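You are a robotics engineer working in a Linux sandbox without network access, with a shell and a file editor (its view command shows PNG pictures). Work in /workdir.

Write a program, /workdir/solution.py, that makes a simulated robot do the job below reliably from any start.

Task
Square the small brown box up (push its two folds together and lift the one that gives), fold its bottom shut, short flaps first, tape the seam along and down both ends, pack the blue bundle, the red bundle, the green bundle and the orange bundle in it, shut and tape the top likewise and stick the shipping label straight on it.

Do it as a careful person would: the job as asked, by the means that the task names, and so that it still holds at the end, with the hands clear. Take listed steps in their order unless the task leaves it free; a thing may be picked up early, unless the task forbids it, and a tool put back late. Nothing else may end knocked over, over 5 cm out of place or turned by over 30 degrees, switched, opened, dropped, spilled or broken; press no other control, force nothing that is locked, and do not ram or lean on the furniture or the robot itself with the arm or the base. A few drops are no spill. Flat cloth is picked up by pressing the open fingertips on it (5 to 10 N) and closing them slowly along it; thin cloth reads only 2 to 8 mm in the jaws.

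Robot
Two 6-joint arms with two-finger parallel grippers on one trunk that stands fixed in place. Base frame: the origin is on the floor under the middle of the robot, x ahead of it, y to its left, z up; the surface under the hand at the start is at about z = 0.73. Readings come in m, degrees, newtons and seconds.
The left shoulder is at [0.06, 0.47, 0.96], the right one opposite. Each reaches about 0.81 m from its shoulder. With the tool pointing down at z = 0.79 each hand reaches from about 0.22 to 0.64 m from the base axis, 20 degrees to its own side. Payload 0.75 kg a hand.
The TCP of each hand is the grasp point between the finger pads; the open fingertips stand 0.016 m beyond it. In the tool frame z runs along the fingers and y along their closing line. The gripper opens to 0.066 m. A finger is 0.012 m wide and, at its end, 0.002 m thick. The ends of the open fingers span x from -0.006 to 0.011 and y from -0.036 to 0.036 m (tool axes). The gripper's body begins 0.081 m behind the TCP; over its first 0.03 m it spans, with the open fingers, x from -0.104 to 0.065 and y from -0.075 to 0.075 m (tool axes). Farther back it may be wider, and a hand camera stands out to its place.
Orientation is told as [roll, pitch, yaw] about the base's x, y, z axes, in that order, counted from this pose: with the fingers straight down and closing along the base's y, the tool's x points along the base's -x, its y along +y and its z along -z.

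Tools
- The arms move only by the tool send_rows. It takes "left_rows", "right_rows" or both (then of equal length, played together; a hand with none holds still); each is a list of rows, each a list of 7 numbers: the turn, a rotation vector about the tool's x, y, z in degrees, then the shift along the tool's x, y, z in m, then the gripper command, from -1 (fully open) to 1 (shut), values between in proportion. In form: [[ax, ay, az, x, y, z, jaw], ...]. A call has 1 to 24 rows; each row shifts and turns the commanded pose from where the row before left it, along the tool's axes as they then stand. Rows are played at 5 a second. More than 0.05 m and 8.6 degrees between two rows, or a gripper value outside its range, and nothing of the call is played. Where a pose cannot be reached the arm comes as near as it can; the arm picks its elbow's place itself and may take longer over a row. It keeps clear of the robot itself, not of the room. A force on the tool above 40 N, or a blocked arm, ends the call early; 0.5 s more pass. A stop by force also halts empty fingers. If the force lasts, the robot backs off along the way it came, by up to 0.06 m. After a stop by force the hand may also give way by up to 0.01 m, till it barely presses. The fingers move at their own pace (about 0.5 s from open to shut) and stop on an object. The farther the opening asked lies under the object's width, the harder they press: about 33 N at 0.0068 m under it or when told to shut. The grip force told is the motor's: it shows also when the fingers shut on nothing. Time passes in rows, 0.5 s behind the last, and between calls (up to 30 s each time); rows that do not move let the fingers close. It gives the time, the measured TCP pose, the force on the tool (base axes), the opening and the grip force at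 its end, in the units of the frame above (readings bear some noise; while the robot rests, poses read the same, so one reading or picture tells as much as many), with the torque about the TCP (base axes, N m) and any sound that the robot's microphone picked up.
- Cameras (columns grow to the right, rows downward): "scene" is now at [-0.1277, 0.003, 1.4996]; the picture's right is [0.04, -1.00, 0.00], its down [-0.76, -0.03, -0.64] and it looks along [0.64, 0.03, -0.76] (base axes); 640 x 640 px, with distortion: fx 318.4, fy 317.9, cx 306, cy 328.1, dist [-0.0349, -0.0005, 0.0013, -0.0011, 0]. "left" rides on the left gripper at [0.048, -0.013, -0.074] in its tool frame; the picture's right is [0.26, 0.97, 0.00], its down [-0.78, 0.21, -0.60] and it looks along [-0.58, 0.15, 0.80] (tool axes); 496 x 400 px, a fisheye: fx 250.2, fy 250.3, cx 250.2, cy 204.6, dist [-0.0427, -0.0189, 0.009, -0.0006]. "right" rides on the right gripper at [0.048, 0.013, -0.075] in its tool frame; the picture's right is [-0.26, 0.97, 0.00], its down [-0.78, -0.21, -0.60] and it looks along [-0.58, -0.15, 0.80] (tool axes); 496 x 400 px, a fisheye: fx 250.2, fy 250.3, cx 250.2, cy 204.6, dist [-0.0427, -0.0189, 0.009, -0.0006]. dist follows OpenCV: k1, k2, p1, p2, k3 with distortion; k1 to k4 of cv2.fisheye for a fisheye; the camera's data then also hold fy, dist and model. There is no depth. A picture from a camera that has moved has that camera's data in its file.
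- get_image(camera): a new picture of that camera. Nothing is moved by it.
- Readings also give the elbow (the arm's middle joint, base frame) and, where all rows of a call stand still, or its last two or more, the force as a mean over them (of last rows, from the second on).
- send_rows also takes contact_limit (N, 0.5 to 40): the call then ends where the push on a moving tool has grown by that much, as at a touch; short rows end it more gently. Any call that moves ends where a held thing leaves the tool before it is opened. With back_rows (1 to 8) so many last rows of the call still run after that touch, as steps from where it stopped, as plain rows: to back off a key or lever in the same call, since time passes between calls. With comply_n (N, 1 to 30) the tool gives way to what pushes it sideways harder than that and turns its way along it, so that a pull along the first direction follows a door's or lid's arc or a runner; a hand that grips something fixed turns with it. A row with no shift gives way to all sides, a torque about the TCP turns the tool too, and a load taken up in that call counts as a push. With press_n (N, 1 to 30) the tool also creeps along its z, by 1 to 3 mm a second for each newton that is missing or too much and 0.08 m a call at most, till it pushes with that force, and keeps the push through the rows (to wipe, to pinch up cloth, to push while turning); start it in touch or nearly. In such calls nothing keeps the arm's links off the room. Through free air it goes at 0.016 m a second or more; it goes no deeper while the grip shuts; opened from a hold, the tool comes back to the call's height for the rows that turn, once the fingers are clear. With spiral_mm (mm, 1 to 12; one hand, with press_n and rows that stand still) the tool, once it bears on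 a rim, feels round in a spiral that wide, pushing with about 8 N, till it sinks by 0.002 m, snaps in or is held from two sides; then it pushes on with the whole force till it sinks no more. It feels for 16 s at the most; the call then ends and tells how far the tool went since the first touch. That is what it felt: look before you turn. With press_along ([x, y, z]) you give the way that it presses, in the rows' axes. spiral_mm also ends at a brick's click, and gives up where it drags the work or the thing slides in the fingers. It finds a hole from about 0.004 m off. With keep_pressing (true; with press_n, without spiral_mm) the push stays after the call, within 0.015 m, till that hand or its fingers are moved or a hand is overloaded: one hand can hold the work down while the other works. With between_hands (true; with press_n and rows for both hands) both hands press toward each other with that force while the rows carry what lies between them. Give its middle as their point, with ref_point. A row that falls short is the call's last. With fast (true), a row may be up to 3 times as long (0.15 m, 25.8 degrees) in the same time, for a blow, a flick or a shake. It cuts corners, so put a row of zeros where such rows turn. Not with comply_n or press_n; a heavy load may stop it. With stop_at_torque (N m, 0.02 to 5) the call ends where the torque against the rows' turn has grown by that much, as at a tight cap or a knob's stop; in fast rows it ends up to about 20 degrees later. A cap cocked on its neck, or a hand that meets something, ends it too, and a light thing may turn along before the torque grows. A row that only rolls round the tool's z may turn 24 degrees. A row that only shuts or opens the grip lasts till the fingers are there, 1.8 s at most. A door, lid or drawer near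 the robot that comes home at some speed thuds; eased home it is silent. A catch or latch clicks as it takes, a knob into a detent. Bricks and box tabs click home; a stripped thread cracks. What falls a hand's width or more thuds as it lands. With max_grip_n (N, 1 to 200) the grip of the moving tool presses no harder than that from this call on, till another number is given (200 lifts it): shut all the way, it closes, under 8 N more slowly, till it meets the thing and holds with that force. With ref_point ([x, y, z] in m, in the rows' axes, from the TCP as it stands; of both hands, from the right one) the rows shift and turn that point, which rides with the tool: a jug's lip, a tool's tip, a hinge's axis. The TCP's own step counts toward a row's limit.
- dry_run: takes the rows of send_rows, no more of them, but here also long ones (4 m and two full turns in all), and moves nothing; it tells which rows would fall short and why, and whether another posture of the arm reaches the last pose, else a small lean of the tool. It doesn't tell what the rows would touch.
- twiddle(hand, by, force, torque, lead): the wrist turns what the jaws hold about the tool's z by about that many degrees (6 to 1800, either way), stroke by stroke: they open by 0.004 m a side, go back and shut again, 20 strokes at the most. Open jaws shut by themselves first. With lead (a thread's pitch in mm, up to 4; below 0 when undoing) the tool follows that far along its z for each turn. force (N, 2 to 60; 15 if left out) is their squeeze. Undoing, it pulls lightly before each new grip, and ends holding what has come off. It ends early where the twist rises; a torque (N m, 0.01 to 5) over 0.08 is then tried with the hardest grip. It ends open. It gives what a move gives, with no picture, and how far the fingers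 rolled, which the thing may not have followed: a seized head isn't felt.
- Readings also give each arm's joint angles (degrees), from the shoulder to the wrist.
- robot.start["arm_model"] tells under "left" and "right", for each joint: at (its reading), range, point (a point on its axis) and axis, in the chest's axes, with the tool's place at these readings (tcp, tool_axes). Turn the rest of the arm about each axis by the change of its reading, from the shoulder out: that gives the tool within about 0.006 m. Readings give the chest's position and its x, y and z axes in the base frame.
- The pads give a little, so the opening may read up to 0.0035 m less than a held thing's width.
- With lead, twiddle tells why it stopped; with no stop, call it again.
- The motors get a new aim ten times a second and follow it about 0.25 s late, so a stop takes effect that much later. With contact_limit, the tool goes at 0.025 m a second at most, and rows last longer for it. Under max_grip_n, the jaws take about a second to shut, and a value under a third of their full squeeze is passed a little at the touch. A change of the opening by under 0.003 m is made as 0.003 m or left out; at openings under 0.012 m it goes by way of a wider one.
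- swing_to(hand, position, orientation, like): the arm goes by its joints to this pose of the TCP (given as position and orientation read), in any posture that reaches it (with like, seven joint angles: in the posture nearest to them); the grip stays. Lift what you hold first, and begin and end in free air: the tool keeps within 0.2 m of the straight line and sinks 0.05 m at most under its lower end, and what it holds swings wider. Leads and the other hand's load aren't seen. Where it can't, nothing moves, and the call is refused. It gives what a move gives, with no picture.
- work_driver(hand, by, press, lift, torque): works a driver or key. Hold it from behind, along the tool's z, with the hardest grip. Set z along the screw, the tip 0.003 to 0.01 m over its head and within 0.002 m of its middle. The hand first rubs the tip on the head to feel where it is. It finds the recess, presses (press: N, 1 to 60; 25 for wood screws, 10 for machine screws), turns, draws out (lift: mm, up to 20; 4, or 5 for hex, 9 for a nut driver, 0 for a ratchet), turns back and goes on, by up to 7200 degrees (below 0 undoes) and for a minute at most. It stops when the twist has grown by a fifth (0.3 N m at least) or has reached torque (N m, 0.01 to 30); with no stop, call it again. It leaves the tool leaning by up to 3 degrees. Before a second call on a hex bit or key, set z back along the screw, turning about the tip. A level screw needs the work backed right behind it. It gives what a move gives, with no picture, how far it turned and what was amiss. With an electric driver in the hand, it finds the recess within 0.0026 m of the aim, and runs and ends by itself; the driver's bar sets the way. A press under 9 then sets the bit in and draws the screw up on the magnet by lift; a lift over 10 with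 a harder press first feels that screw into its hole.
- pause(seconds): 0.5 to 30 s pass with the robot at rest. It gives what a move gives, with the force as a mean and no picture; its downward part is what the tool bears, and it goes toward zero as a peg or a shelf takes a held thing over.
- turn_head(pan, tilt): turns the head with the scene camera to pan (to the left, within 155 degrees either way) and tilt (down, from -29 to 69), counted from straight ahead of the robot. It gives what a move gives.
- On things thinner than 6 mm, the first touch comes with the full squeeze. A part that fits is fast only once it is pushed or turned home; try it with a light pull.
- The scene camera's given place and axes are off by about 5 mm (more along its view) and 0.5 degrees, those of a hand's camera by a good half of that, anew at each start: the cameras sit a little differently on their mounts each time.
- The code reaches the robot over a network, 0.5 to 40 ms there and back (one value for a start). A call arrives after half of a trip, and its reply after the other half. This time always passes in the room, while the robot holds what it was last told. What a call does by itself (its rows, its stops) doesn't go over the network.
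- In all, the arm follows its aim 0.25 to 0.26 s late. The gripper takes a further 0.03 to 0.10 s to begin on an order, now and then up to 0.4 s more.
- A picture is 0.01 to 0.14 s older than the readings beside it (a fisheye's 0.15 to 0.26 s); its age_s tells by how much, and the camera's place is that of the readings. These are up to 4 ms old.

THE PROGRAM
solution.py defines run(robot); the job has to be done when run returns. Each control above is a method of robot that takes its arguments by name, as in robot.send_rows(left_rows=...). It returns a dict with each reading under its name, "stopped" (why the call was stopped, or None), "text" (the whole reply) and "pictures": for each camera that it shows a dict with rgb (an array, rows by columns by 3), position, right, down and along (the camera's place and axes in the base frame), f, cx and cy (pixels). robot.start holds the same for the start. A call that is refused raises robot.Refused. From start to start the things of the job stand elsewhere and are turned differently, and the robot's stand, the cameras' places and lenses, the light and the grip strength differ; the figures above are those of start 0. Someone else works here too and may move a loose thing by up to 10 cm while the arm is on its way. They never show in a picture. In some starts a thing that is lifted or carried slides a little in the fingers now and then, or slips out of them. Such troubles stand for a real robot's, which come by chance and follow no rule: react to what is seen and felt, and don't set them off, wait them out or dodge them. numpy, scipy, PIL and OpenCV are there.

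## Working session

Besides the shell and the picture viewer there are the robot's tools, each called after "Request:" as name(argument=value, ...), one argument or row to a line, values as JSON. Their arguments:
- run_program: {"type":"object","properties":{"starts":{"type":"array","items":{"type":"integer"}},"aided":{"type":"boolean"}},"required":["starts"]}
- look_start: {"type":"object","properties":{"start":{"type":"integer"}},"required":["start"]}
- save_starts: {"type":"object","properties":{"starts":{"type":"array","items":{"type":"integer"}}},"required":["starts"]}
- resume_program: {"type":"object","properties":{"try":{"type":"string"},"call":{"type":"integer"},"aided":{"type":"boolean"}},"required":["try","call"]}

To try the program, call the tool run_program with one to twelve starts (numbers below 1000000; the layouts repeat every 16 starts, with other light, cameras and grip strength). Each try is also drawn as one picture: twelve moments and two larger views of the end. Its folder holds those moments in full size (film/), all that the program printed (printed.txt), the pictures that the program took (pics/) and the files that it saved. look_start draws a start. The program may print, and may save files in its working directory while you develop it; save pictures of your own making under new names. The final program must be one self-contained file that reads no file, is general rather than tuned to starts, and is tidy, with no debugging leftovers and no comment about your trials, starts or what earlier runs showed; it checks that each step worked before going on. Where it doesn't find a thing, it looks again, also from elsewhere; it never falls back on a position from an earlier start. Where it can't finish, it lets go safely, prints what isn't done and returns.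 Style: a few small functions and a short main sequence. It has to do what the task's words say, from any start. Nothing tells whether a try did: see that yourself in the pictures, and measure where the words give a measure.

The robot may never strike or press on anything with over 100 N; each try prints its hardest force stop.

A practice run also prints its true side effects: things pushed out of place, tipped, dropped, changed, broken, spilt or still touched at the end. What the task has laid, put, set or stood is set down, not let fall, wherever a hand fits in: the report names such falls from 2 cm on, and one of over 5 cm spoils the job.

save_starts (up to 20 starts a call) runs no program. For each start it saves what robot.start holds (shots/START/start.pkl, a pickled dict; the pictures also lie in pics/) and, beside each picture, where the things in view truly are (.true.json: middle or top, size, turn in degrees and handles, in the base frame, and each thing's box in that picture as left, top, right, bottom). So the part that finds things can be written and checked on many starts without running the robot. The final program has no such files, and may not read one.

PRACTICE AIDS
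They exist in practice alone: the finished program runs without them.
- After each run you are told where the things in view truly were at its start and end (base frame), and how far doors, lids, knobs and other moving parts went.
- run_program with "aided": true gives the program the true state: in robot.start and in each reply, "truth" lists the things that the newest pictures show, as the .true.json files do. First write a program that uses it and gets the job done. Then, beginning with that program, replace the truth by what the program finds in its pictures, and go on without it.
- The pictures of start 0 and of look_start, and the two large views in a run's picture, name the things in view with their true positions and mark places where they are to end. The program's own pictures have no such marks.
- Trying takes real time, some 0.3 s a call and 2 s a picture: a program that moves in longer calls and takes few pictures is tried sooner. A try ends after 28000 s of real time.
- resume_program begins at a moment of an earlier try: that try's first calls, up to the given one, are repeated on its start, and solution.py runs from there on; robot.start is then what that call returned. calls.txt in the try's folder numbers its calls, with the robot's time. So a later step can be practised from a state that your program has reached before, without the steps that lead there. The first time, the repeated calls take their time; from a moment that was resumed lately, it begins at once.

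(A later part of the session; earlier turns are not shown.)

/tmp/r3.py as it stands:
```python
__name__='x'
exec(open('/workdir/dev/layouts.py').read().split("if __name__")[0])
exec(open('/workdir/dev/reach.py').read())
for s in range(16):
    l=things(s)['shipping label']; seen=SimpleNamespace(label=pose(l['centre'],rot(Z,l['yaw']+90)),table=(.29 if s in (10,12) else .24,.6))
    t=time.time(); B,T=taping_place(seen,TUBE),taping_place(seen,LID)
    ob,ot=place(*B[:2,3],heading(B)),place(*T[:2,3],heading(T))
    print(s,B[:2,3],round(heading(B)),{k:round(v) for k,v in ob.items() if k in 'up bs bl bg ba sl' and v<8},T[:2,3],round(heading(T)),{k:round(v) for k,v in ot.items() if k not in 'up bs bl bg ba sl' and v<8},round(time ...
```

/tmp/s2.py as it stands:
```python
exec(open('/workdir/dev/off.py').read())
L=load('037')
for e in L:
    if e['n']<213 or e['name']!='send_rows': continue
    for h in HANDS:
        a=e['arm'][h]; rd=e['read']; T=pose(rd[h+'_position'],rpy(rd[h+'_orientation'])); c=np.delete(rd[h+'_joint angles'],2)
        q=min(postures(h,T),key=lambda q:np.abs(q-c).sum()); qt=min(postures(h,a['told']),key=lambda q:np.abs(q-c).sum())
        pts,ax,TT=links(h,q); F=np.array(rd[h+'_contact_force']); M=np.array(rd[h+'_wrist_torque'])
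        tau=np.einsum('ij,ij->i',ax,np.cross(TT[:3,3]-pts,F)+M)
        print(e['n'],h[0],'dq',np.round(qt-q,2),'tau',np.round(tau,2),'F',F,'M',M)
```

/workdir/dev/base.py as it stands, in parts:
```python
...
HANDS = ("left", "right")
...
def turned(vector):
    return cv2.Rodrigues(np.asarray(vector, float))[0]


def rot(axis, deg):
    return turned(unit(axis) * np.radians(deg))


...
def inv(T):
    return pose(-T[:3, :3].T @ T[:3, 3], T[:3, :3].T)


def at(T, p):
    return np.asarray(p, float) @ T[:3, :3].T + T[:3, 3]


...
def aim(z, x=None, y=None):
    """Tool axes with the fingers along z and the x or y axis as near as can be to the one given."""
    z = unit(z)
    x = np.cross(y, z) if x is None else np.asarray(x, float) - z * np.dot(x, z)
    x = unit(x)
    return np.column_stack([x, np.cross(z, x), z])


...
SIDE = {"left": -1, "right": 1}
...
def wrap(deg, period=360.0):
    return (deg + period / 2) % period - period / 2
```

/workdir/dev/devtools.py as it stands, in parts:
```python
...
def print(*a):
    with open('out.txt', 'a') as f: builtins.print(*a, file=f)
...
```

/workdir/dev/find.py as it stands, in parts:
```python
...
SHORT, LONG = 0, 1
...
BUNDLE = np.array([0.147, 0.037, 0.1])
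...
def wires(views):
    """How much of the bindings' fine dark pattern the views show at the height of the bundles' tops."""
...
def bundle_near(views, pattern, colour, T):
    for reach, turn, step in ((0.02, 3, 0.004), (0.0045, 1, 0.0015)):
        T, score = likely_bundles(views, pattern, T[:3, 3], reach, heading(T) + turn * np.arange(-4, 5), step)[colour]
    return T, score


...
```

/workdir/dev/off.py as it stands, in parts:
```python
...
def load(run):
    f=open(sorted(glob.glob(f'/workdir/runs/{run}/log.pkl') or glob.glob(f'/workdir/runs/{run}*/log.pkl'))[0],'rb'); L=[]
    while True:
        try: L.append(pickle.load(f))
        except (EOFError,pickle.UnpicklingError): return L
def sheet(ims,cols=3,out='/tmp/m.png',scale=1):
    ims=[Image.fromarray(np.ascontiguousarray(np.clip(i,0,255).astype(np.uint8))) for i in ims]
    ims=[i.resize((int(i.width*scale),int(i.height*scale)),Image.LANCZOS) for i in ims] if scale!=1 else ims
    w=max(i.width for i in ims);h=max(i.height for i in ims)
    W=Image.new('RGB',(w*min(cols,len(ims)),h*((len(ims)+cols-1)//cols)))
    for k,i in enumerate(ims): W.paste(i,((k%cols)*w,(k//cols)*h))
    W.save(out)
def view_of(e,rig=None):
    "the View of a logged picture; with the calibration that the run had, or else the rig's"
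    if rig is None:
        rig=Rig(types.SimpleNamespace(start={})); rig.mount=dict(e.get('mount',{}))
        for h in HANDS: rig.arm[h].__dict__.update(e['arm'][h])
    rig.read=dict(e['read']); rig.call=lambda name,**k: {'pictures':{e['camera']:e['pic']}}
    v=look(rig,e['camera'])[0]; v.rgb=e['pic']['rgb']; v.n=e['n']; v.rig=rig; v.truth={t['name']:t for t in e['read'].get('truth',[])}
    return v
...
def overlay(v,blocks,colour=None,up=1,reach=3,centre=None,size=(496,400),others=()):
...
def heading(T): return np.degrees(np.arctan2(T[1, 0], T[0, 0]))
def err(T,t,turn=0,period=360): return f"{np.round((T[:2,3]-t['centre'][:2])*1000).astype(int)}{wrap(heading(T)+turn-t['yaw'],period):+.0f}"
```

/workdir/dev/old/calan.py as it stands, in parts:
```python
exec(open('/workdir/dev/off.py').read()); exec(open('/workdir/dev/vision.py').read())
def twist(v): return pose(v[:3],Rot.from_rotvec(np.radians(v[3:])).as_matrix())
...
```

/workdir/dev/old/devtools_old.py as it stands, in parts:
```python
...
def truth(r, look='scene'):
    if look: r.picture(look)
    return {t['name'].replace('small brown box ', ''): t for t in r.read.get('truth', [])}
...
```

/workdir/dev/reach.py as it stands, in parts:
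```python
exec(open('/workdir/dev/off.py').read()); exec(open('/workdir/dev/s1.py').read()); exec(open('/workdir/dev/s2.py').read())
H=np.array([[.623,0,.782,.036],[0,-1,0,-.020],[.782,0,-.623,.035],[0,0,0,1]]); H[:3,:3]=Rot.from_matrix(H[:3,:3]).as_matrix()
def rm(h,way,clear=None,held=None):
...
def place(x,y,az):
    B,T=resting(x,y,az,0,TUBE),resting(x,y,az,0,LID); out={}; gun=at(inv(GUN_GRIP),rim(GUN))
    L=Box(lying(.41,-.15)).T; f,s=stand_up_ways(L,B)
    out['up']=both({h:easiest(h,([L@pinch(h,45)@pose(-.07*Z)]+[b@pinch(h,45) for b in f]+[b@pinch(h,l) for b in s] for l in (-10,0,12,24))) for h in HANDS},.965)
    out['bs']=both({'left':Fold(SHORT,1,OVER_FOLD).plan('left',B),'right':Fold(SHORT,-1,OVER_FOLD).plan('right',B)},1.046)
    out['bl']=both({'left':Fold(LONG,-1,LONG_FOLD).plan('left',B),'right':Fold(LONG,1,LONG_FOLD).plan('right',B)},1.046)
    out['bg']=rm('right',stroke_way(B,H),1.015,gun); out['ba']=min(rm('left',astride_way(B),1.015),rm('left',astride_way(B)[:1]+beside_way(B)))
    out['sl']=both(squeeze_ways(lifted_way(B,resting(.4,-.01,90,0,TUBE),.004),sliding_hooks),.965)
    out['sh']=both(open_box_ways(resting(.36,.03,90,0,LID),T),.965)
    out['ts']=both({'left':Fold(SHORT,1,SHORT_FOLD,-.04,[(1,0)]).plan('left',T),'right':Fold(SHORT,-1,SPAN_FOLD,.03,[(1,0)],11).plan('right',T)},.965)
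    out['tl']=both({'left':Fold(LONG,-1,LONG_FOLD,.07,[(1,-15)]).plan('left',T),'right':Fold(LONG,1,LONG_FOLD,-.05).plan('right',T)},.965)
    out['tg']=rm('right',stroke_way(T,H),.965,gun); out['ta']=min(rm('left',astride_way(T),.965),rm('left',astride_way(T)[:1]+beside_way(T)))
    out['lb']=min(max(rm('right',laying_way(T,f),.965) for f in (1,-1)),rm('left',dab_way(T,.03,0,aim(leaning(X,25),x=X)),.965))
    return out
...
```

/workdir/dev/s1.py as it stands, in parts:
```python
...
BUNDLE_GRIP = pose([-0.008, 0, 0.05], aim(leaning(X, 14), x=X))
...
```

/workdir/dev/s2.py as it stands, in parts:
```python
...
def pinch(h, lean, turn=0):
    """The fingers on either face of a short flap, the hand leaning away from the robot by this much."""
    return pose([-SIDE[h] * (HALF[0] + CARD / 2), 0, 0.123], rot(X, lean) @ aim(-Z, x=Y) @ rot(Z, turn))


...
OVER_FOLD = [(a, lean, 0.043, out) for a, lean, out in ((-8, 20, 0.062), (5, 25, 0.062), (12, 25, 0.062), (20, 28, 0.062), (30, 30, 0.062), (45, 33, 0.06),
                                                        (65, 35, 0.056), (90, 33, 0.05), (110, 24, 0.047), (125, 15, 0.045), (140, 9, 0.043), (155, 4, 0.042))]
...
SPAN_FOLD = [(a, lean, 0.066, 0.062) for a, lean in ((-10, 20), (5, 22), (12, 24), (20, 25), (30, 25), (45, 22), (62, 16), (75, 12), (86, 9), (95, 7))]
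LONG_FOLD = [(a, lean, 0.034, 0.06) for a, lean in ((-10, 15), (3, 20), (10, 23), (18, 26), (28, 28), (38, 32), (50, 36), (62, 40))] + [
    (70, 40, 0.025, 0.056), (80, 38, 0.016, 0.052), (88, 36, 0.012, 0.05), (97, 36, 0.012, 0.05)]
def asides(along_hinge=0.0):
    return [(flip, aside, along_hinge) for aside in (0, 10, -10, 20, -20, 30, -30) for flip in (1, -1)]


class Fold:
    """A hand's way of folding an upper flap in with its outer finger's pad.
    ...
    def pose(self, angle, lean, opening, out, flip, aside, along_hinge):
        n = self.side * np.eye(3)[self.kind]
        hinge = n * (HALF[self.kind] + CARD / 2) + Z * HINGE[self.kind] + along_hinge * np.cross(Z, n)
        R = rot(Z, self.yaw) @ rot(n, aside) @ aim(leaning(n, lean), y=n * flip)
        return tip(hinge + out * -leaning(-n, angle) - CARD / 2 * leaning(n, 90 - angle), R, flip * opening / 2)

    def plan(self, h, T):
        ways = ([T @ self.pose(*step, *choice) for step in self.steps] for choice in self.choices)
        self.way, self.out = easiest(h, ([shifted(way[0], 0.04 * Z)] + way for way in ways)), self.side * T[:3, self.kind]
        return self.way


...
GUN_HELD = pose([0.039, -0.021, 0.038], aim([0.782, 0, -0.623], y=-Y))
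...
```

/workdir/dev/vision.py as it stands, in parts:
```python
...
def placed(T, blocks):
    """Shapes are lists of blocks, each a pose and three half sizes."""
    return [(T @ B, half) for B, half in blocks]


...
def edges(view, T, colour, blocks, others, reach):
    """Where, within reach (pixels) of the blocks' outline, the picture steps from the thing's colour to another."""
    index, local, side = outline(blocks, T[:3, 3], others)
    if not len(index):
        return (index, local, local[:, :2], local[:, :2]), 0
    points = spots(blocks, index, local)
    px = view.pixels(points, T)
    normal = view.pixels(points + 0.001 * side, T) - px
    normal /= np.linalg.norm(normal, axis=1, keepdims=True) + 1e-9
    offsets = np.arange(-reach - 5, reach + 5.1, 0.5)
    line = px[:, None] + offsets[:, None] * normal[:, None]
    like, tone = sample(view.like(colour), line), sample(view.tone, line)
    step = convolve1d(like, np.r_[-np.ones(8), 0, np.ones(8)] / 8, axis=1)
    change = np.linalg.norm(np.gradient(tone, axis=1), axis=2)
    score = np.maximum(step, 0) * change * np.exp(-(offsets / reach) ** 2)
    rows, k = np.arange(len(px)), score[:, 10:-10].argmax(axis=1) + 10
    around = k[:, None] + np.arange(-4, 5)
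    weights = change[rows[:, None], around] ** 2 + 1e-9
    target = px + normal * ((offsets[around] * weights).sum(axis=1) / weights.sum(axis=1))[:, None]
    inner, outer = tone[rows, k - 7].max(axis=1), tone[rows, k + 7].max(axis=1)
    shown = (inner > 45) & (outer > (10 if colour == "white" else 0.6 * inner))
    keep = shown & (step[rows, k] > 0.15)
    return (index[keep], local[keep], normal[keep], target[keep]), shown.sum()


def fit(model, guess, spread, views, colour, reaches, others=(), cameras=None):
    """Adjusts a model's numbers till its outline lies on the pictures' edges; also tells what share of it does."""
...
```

```bash
cd /workdir; python3 - <<'E'
p='dev/reach.py'; s=open(p).read()
s=s.replace("pinch(h,45)@pose(-.07*Z)]+[b@pinch(h,45)","pinch(h,52)@pose(-.06*Z)]+[b@pinch(h,52)")
s=s.replace("{'left':Fold(SHORT,1,OVER_FOLD).plan('left',B),'right':Fold(SHORT,-1,OVER_FOLD).plan('right',B)}","{h:Fold(SHORT,-SIDE[h],OVER_FOLD,[(1,-14,-.012),(-1,14,.012)]).plan(h,B) for h in HANDS}")
s=s.replace("Fold(LONG,-1,LONG_FOLD).plan","Fold(LONG,-1,LONG_FOLD,asides()).plan").replace("Fold(LONG,1,LONG_FOLD).plan","Fold(LONG,1,LONG_FOLD,asides()).plan")
s=s.replace("SHORT_FOLD,-.04,[(1,0)])","SHORT_FOLD,[(1,0,-.04)])").replace("Fold(SHORT,-1,SPAN_FOLD,.03,[(1,0)],11)","SPANNER").replace("LONG_FOLD,.07,[(1,-15)])","LONG_FOLD,[(1,-15,.07)])").replace("LONG_FOLD,-.05)","LONG_FOLD,asides(.05))")
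s=s.replace("H=np.array([[.623,0,.782,.036],[0,-1,0,-.020],[.782,0,-.623,.035],[0,0,0,1]]); H[:3,:3]=Rot.from_matrix(H[:3,:3]).as_matrix()","H=GUN_HELD")
open(p,'w').write(s)
E
python3 /tmp/r3.py
```

```text
0 [ 0.38 -0.08] 145 {} [ 0.39 -0.07] 145 {} 1.1
1 [ 0.38 -0.08] 145 {} [ 0.39 -0.07] 145 {} 1.2
2 [ 0.38 -0.08] 145 {} [ 0.39 -0.07] 145 {} 1.1
3 [ 0.38 -0.06] 145 {} [ 0.38 -0.06] 148 {} 1.1
4 [ 0.38 -0.08] 145 {} [ 0.39 -0.07] 145 {} 1.1
5 [ 0.38 -0.07] 145 {} [ 0.38 -0.05] 148 {} 1.2
6 [ 0.38 -0.08] 145 {} [ 0.38 -0.06] 145 {} 1.1
7 [ 0.38 -0.08] 145 {} [ 0.39 -0.07] 145 {} 1.1
8 [ 0.38 -0.08] 145 {} [ 0.39 -0.07] 145 {} 1.1
9 [ 0.38 -0.08] 145 {} [ 0.39 -0.07] 145 {} 1.1
10 [ 0.4  -0.08] 142 {} [ 0.4  -0.08] 142 {} 1.2
11 [ 0.38 -0.08] 145 {} [ 0.37 -0.02] 148 {'tg': 6} 1.1
12 [ 0.4  -0.08] 142 {} [ 0.4  -0.08] 142 {} 1.2
13 [ 0.38 -0.08] 145 {} [ 0.39 -0.07] 145 {} 1.1
14 [ 0.38 -0.08] 145 {} [ 0.39 -0.07] 145 {} 1.1
15 [ 0.38 -0.08] 145 {} [ 0.39 -0.07] 145 {} 1.1
```

```bash
cd /workdir; cat > /tmp/b1.py <<'E'
exec(open('/workdir/dev/off.py').read())
L={e['n']:e for e in load('071_start10')}
ims=[]
for n,c in ((511,'blue'),(551,'red'),(592,'green'),(665,'orange')):
    V=[view_of(L[n]),view_of(L[n+1])]; seen=pickle.loads(L[n]['seen']); T0=seen['bundles'][c]
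    t={**V[0].truth,**V[1].truth}[c+' bundle']
    T,s=bundle_near(V,wires(V),c,T0)
    print(c,t['centre'],t['yaw'],t['size'],err(T0,t,0,90),err(T,t,0,90),round(s,2))
    Tt=pose(t['centre'],rot(Z,heading(T0)-wrap(heading(T0)-t['yaw'],90)))
    ims+= [overlay(V[0],[(Tt,BUNDLE/2)]),overlay(V[1],[(Tt,BUNDLE/2)],up=3,centre=t['centre'])]
sheet(ims,4,scale=.95)
E
python3 /tmp/b1.py
```

```text
blue [0.353, 0.293, 0.78] -120.0 [0.147, 0.037, 0.1] [-3  7]+1 [-9 -2]+0 0.08
red [0.456, 0.279, 0.78] -91.0 [0.147, 0.037, 0.1] [-6  1]+0 [-6  5]+1 0.18
green [0.533, 0.315, 0.78] -88.0 [0.147, 0.037, 0.1] [-7  1]-1 [-6  7]+2 0.19
orange [0.692, 0.214, 0.78] 59.0 [0.147, 0.037, 0.1] [-8  5]-1 [-7  3]-2 0.15
```

View /tmp/m.png

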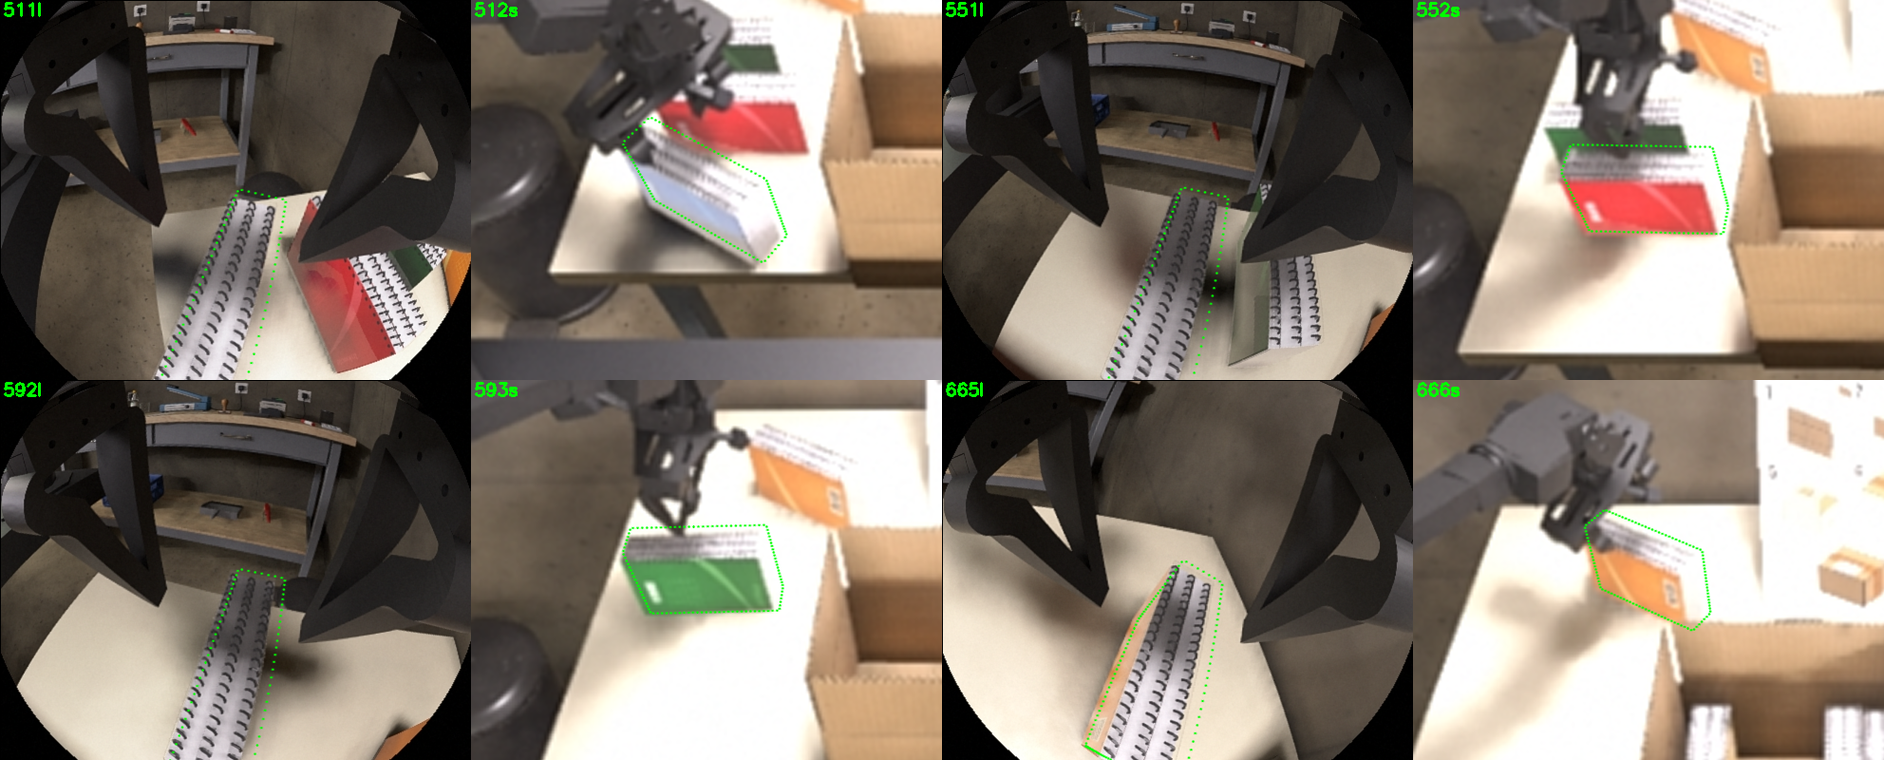

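```bash
cd /workdir; python3 dev/trace.py 071_start10 633 700 -t bo -d 3 | sed 's/box\[[^L]*L/L/; s/ bl\[[^ ]* [^ ]* [^ ]*//; s/ re\[[^ ]* [^ ]* [^ ]*//;s/ gr\[[^ ]* [^ ]* [^ ]*//' | cut -c1-150; python3 - <<'E'
exec(open('/workdir/dev/off.py').read())
L={e['n']:e for e in load('071_start10')}
print([t for t in L[682]['read']['truth'] if 'bundle' in t['name']][-1])
ims=[]
for n in (525,566,608,682):
    v=view_of(L[n]); T=v.rig.pose('left')@inv(pose([-0.008, 0, 0.05], aim(-X*np.sin(np.radians(14))-Z*np.cos(np.radians(14)), x=X)))
    w=view_of(L[n+2])
    ims+=[overlay(v,[(T,BUNDLE/2)],up=3,centre=T[:3,3]),overlay(w,[(T,BUNDLE/2)])]
sheet(ims,4,scale=.95)
E
```

```text
== 071_start10 818 calls 943.9 s
635 pack/take_bundle L[-2 -2 -0]o60 or[688 216 780]y59
636 pack/take_bundle/settle L[-1 1 -2]o60 or[688 216 780]y59
637 pack/take_bundle/settle L[2 -1 1]o60 or[688 216 780]y59
638 pack/take_bundle/settle L[0 0 -0]o60 or[688 216 780]y59
639 pack/take_bundle L[-0 4 2]o60 or[688 216 780]y59
640 pack/take_bundle/grip L[1 4 3]o41 or[691 215 781]y59t2
641 pack/take_bundle/grip L[1 4 3]o41 or[691 215 781]y59t2
642 pack/take_bundle/release L[1 4 3]o50 or[692 214 780]y59
643 pack/take_bundle/release L[1 4 3]o50 or[692 214 780]y59
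644 pack/take_bundle/release L[-0 -1 1]o50 or[692 214 780]y59
660 pack/take_bundle/grip L[-0 0 0]o60 or[692 214 780]y59
661 pack/take_bundle/grip L[-0 0 0]o60 or[692 214 780]y59
663 pack/take_bundle/enter L[-0 -2 1]o60 or[692 214 780]y59
667 pack/take_bundle L[-0 -2 -1]o60 or[692 214 780]y59
668 pack/take_bundle/settle L[-0 -0 -2]o60 or[692 214 780]y59
669 pack/take_bundle/settle L[-1 2 -2]o60 or[692 214 780]y59
670 pack/take_bundle/settle L[-1 2 -2]o60 or[692 214 780]y59
671 pack/take_bundle L[1 2 4]o60 or[692 214 780]y59
672 pack/take_bundle/grip L[3 2 5]o41 or[697 212 781]y59t2
673 pack/take_bundle/grip L[3 2 5]o41 or[697 212 781]y59t2
674 pack/rise L[-1 4 -8]o38 or[698 212 795]y59t8
677 pack/reach_for_box/enter L[-3 -3 -6]o38 or[363 47 984]y-50t12
678 pack/reach_for_box/settle L[1 -1 -2]o38 or[367 49 987]y-50t13
679 pack/reach_for_box/settle L[-1 2 -2]o38 or[365 52 988]y-50t13
680 pack/reach_for_box/settle L[1 -0 3]o38 or[367 49 992]y-50t13
686 pack/_played L[2 -0 3]o38 or[369 49 933]y-50t13
687 pack/_played L[1 1 4]o38 or[360 53 929]y0t13
688 pack/_played L[1 -0 6]o38 or[360 51 896]y0t12
689 pack/_played L[3 -1 5]o38 or[362 48 804]y1t12
690 pack/_played L[3 -1 10]o38 or[361 47 786]y0t12
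691 pack/release/grip L[3 -1 6]o50 or[361 48 786]y0t11
692 pack/release/grip L[3 -1 6]o50 or[361 48 786]y0t11
693 pack/release L[-1 -1 0]o50 or[361 48 786]y0t11
694 pack/rise L[-1 -1 1]o50 or[361 48 786]y0t11
{'name': 'orange bundle', 'centre': [0.368, 0.049, 0.993], 'size': [0.147, 0.037, 0.1], 'yaw': -50.0, 'tilt': 13, 'foot_top_z': [0.938, 1.048]}
```

View /tmp/m.png

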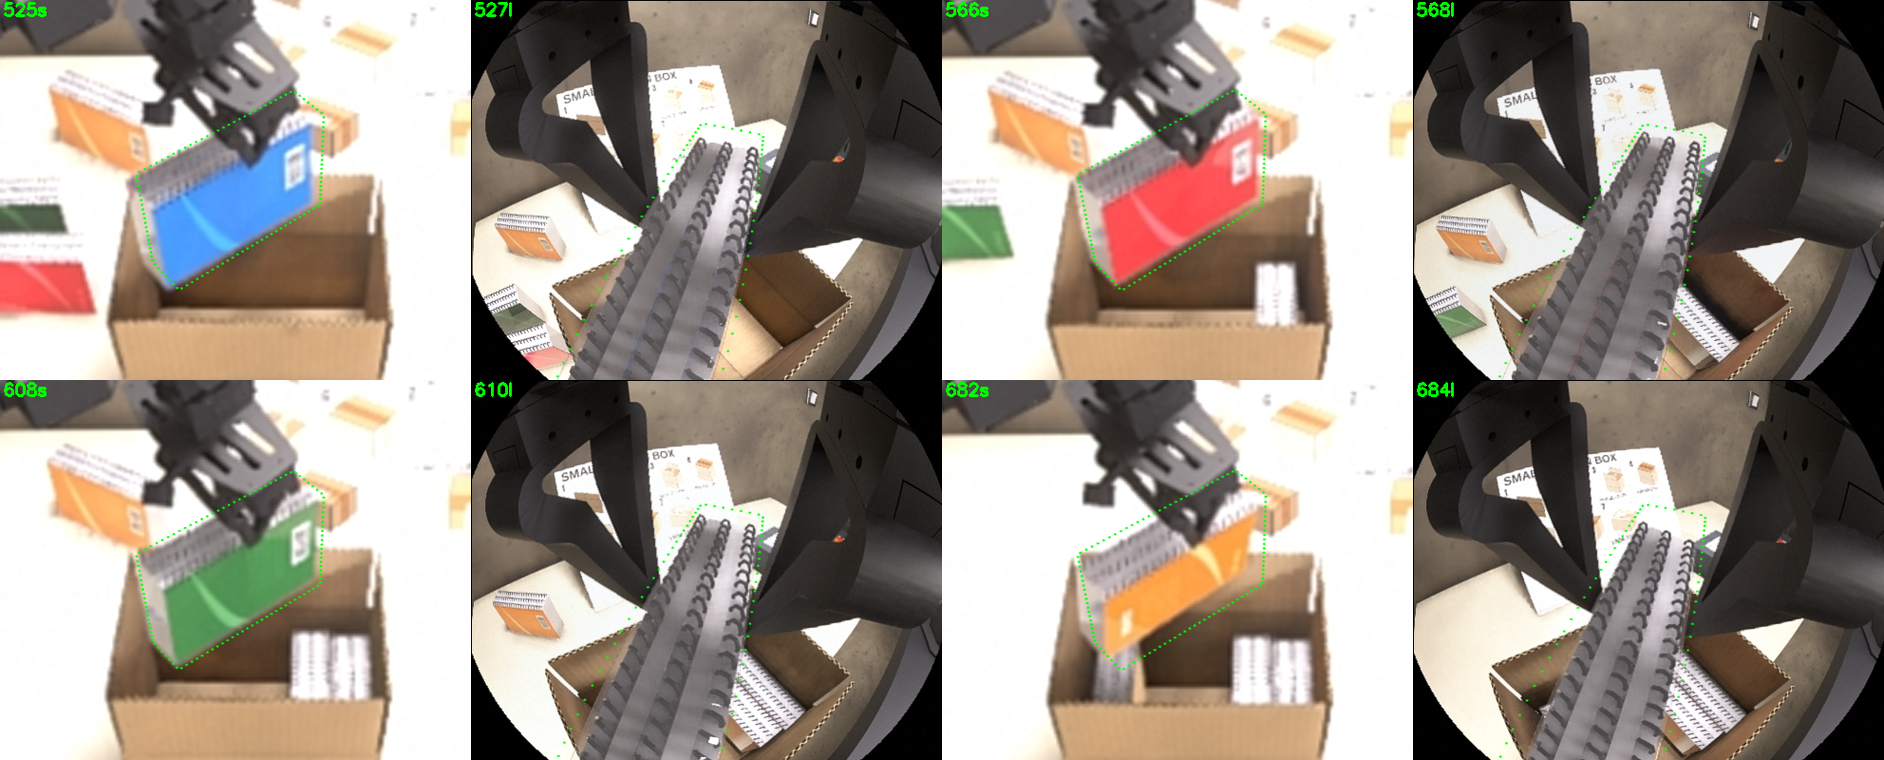

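```bash
cd /workdir; python3 - <<'E'
p='dev/vision.py'; s=open(p).read()
s=s.replace('''    inner, outer = tone[rows, k - 7].max(axis=1), tone[rows, k + 7].max(axis=1)
    shown = (inner > 45) & (outer > (10 if colour == "white" else 0.6 * inner))
''','''    inner, outer = tone[rows, k - 7].max(axis=1), tone[rows, k + 7].max(axis=1)
    shown = (inner > 45) & ((outer > (10 if colour == "white" else 0.6 * inner)) | (np.ptp(tone[rows, k + 7], axis=1) > 10 + 0.3 * outer))
''')
open(p,'w').write(s)
E
cat > /tmp/b2.py <<'E'
exec(open('/workdir/dev/off.py').read())
for _p in ['s1']: exec(open(f'/workdir/dev/{_p}.py').read())
L={e['n']:e for e in load('071_start10')}
ims=[]
for n,c in ((525,'blue'),(566,'red'),(608,'green'),(682,'orange')):
    v=view_of(L[n]); H=v.rig.pose('left'); B=H@inv(BUNDLE_GRIP)
    side=np.sign(at(inv(B),v.T[:3,3])[1])
    def held(p): return pose([p[0],0,p[1]],turned(np.radians(p[2:5])))@inv(BUNDLE_GRIP)
    def model(p): return placed(H@held(p),[(pose([0,side*.0185,p[7]]),np.array([.0735+p[5],.0003,.05+p[6]]))])
    for sp in ([1e-5]*3,[.004]*3):
        p,share=fit(model,np.zeros(8),[.006,.006,8,8,2]+sp,[v],c,(12,8,5,3,2))
        t=v.truth[c+' bundle']; T=H@held(p)
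        print(c,np.round(p*[1e3,1e3,1,1,1,1e3,1e3,1e3],1),round(share,2),np.round((T[:3,3]-t['centre'])*1e3),np.round((B[:3,3]-t['centre'])*1e3),t['tilt'],round(np.degrees(np.arccos(T[2,2])),1))
    ims+=[overlay(v,model(p),c,up=5,centre=B[:3,3])]
sheet(ims,4,scale=.95)
E
python3 /tmp/b2.py
```

```text
blue [ 9.5 -3.6 -1.9 -0.7  1.5  0.   0.   0. ] 1.0 [-4.  4.  0.] [ 0. -5. -1.] 1 2.3
blue [ 9.7 -3.4 -1.8 -0.9  1.6  0.   0.   0.3] 1.0 [-4.  3.  0.] [ 0. -5. -1.] 1 2.3
red [ 3.8 -3.1 -3.  -0.7  0.9  0.   0.   0. ] 1.0 [-4.  3.  1.] [-4. -2. -1.] 1 3.5
red [ 3.9 -2.6 -2.9 -0.7  0.9  0.   0.   0.6] 1.0 [-4.  3.  0.] [-4. -2. -1.] 1 3.5
green [ 3.4  0.1 -2.9 -1.  -0.   0.   0.  -0. ] 0.91 [-5.  3.  1.] [-5. -0.  2.] 1 2.9
green [ 3.3 -0.2 -2.9 -1.1 -0.   0.   0.  -0.3] 0.91 [-5.  3.  1.] [-5. -0.  2.] 1 2.9
orange [  6.1   6.4 -13.7  -1.1   2.1   0.    0.   -0. ] 0.91 [-5.  3.  2.] [-12.  -7.   8.] 13 13.8
orange [  5.6   5.3 -13.7  -1.1   2.1   0.    0.   -2. ] 0.93 [-5.  3.  3.] [-12.  -7.   8.] 13 13.8
```

View /tmp/m.png

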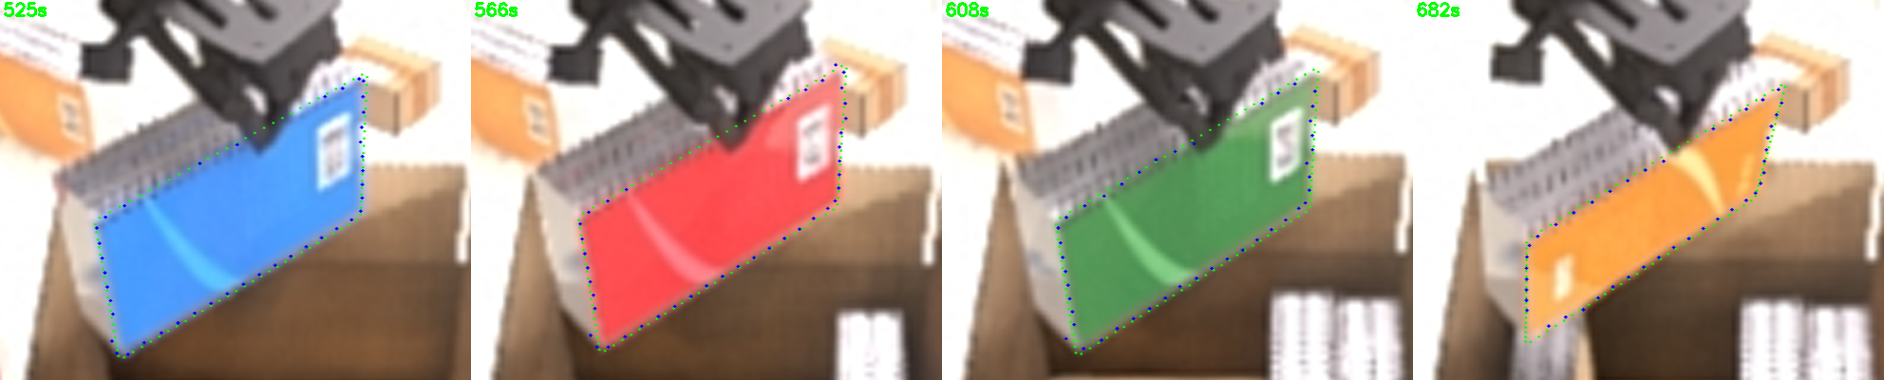

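```bash
cd /workdir; python3 - <<'E'
exec(open('/workdir/dev/off.py').read())
L=load('071_start10')
print([k for k in L[400]['read']])
import collections
for e in L:
    t=e['read'].get('text','')
    for l in t.split('\n'):
        if 'heard' in l: print(e['n'],'/'.join(e['stack'][:2]),l[:100], e['read'].get('heard'), e['read'].get('sound'))
E
```

```text
['stopped', 'text', 'time_s', 'left_position', 'left_orientation', 'left_contact_force', 'left_wrist_torque', 'left_opening', 'left_grasp_force', 'left_joint angles', 'left_elbow', 'right_position', 'right_orientation', 'right_contact_force', 'right_wrist_torque', 'right_opening', 'right_grasp_force', 'right_joint angles', 'right_elbow', 'chest position', 'chest axes', 'head pan, tilt', 'truth', 'left_mean force', 'right_mean force', "left joints allow a turn about the tool's z of", "right joints allow a turn about the tool's z of", 'taken', 'heard', 'stopped in row 11 (right hand)', 'stops so far', 'stopped in row 12 (right hand)']
339 tape_seam/roll heard: rip rip None
340 tape_seam/roll heard: rip rip None
344 tape_seam/roll heard: rip rip None
345 tape_seam/roll heard: rip, rip rip, rip None
349 tape_seam/roll heard: rip, rip, rip rip, rip, rip None
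350 tape_seam/roll heard: rip, rip rip, rip None
354 tape_seam/roll heard: rip rip None
355 tape_seam/roll heard: rip rip None
362 tape_seam/roll heard: snap snap None
372 tape_seam/put_gun_back heard: thud thud None
```

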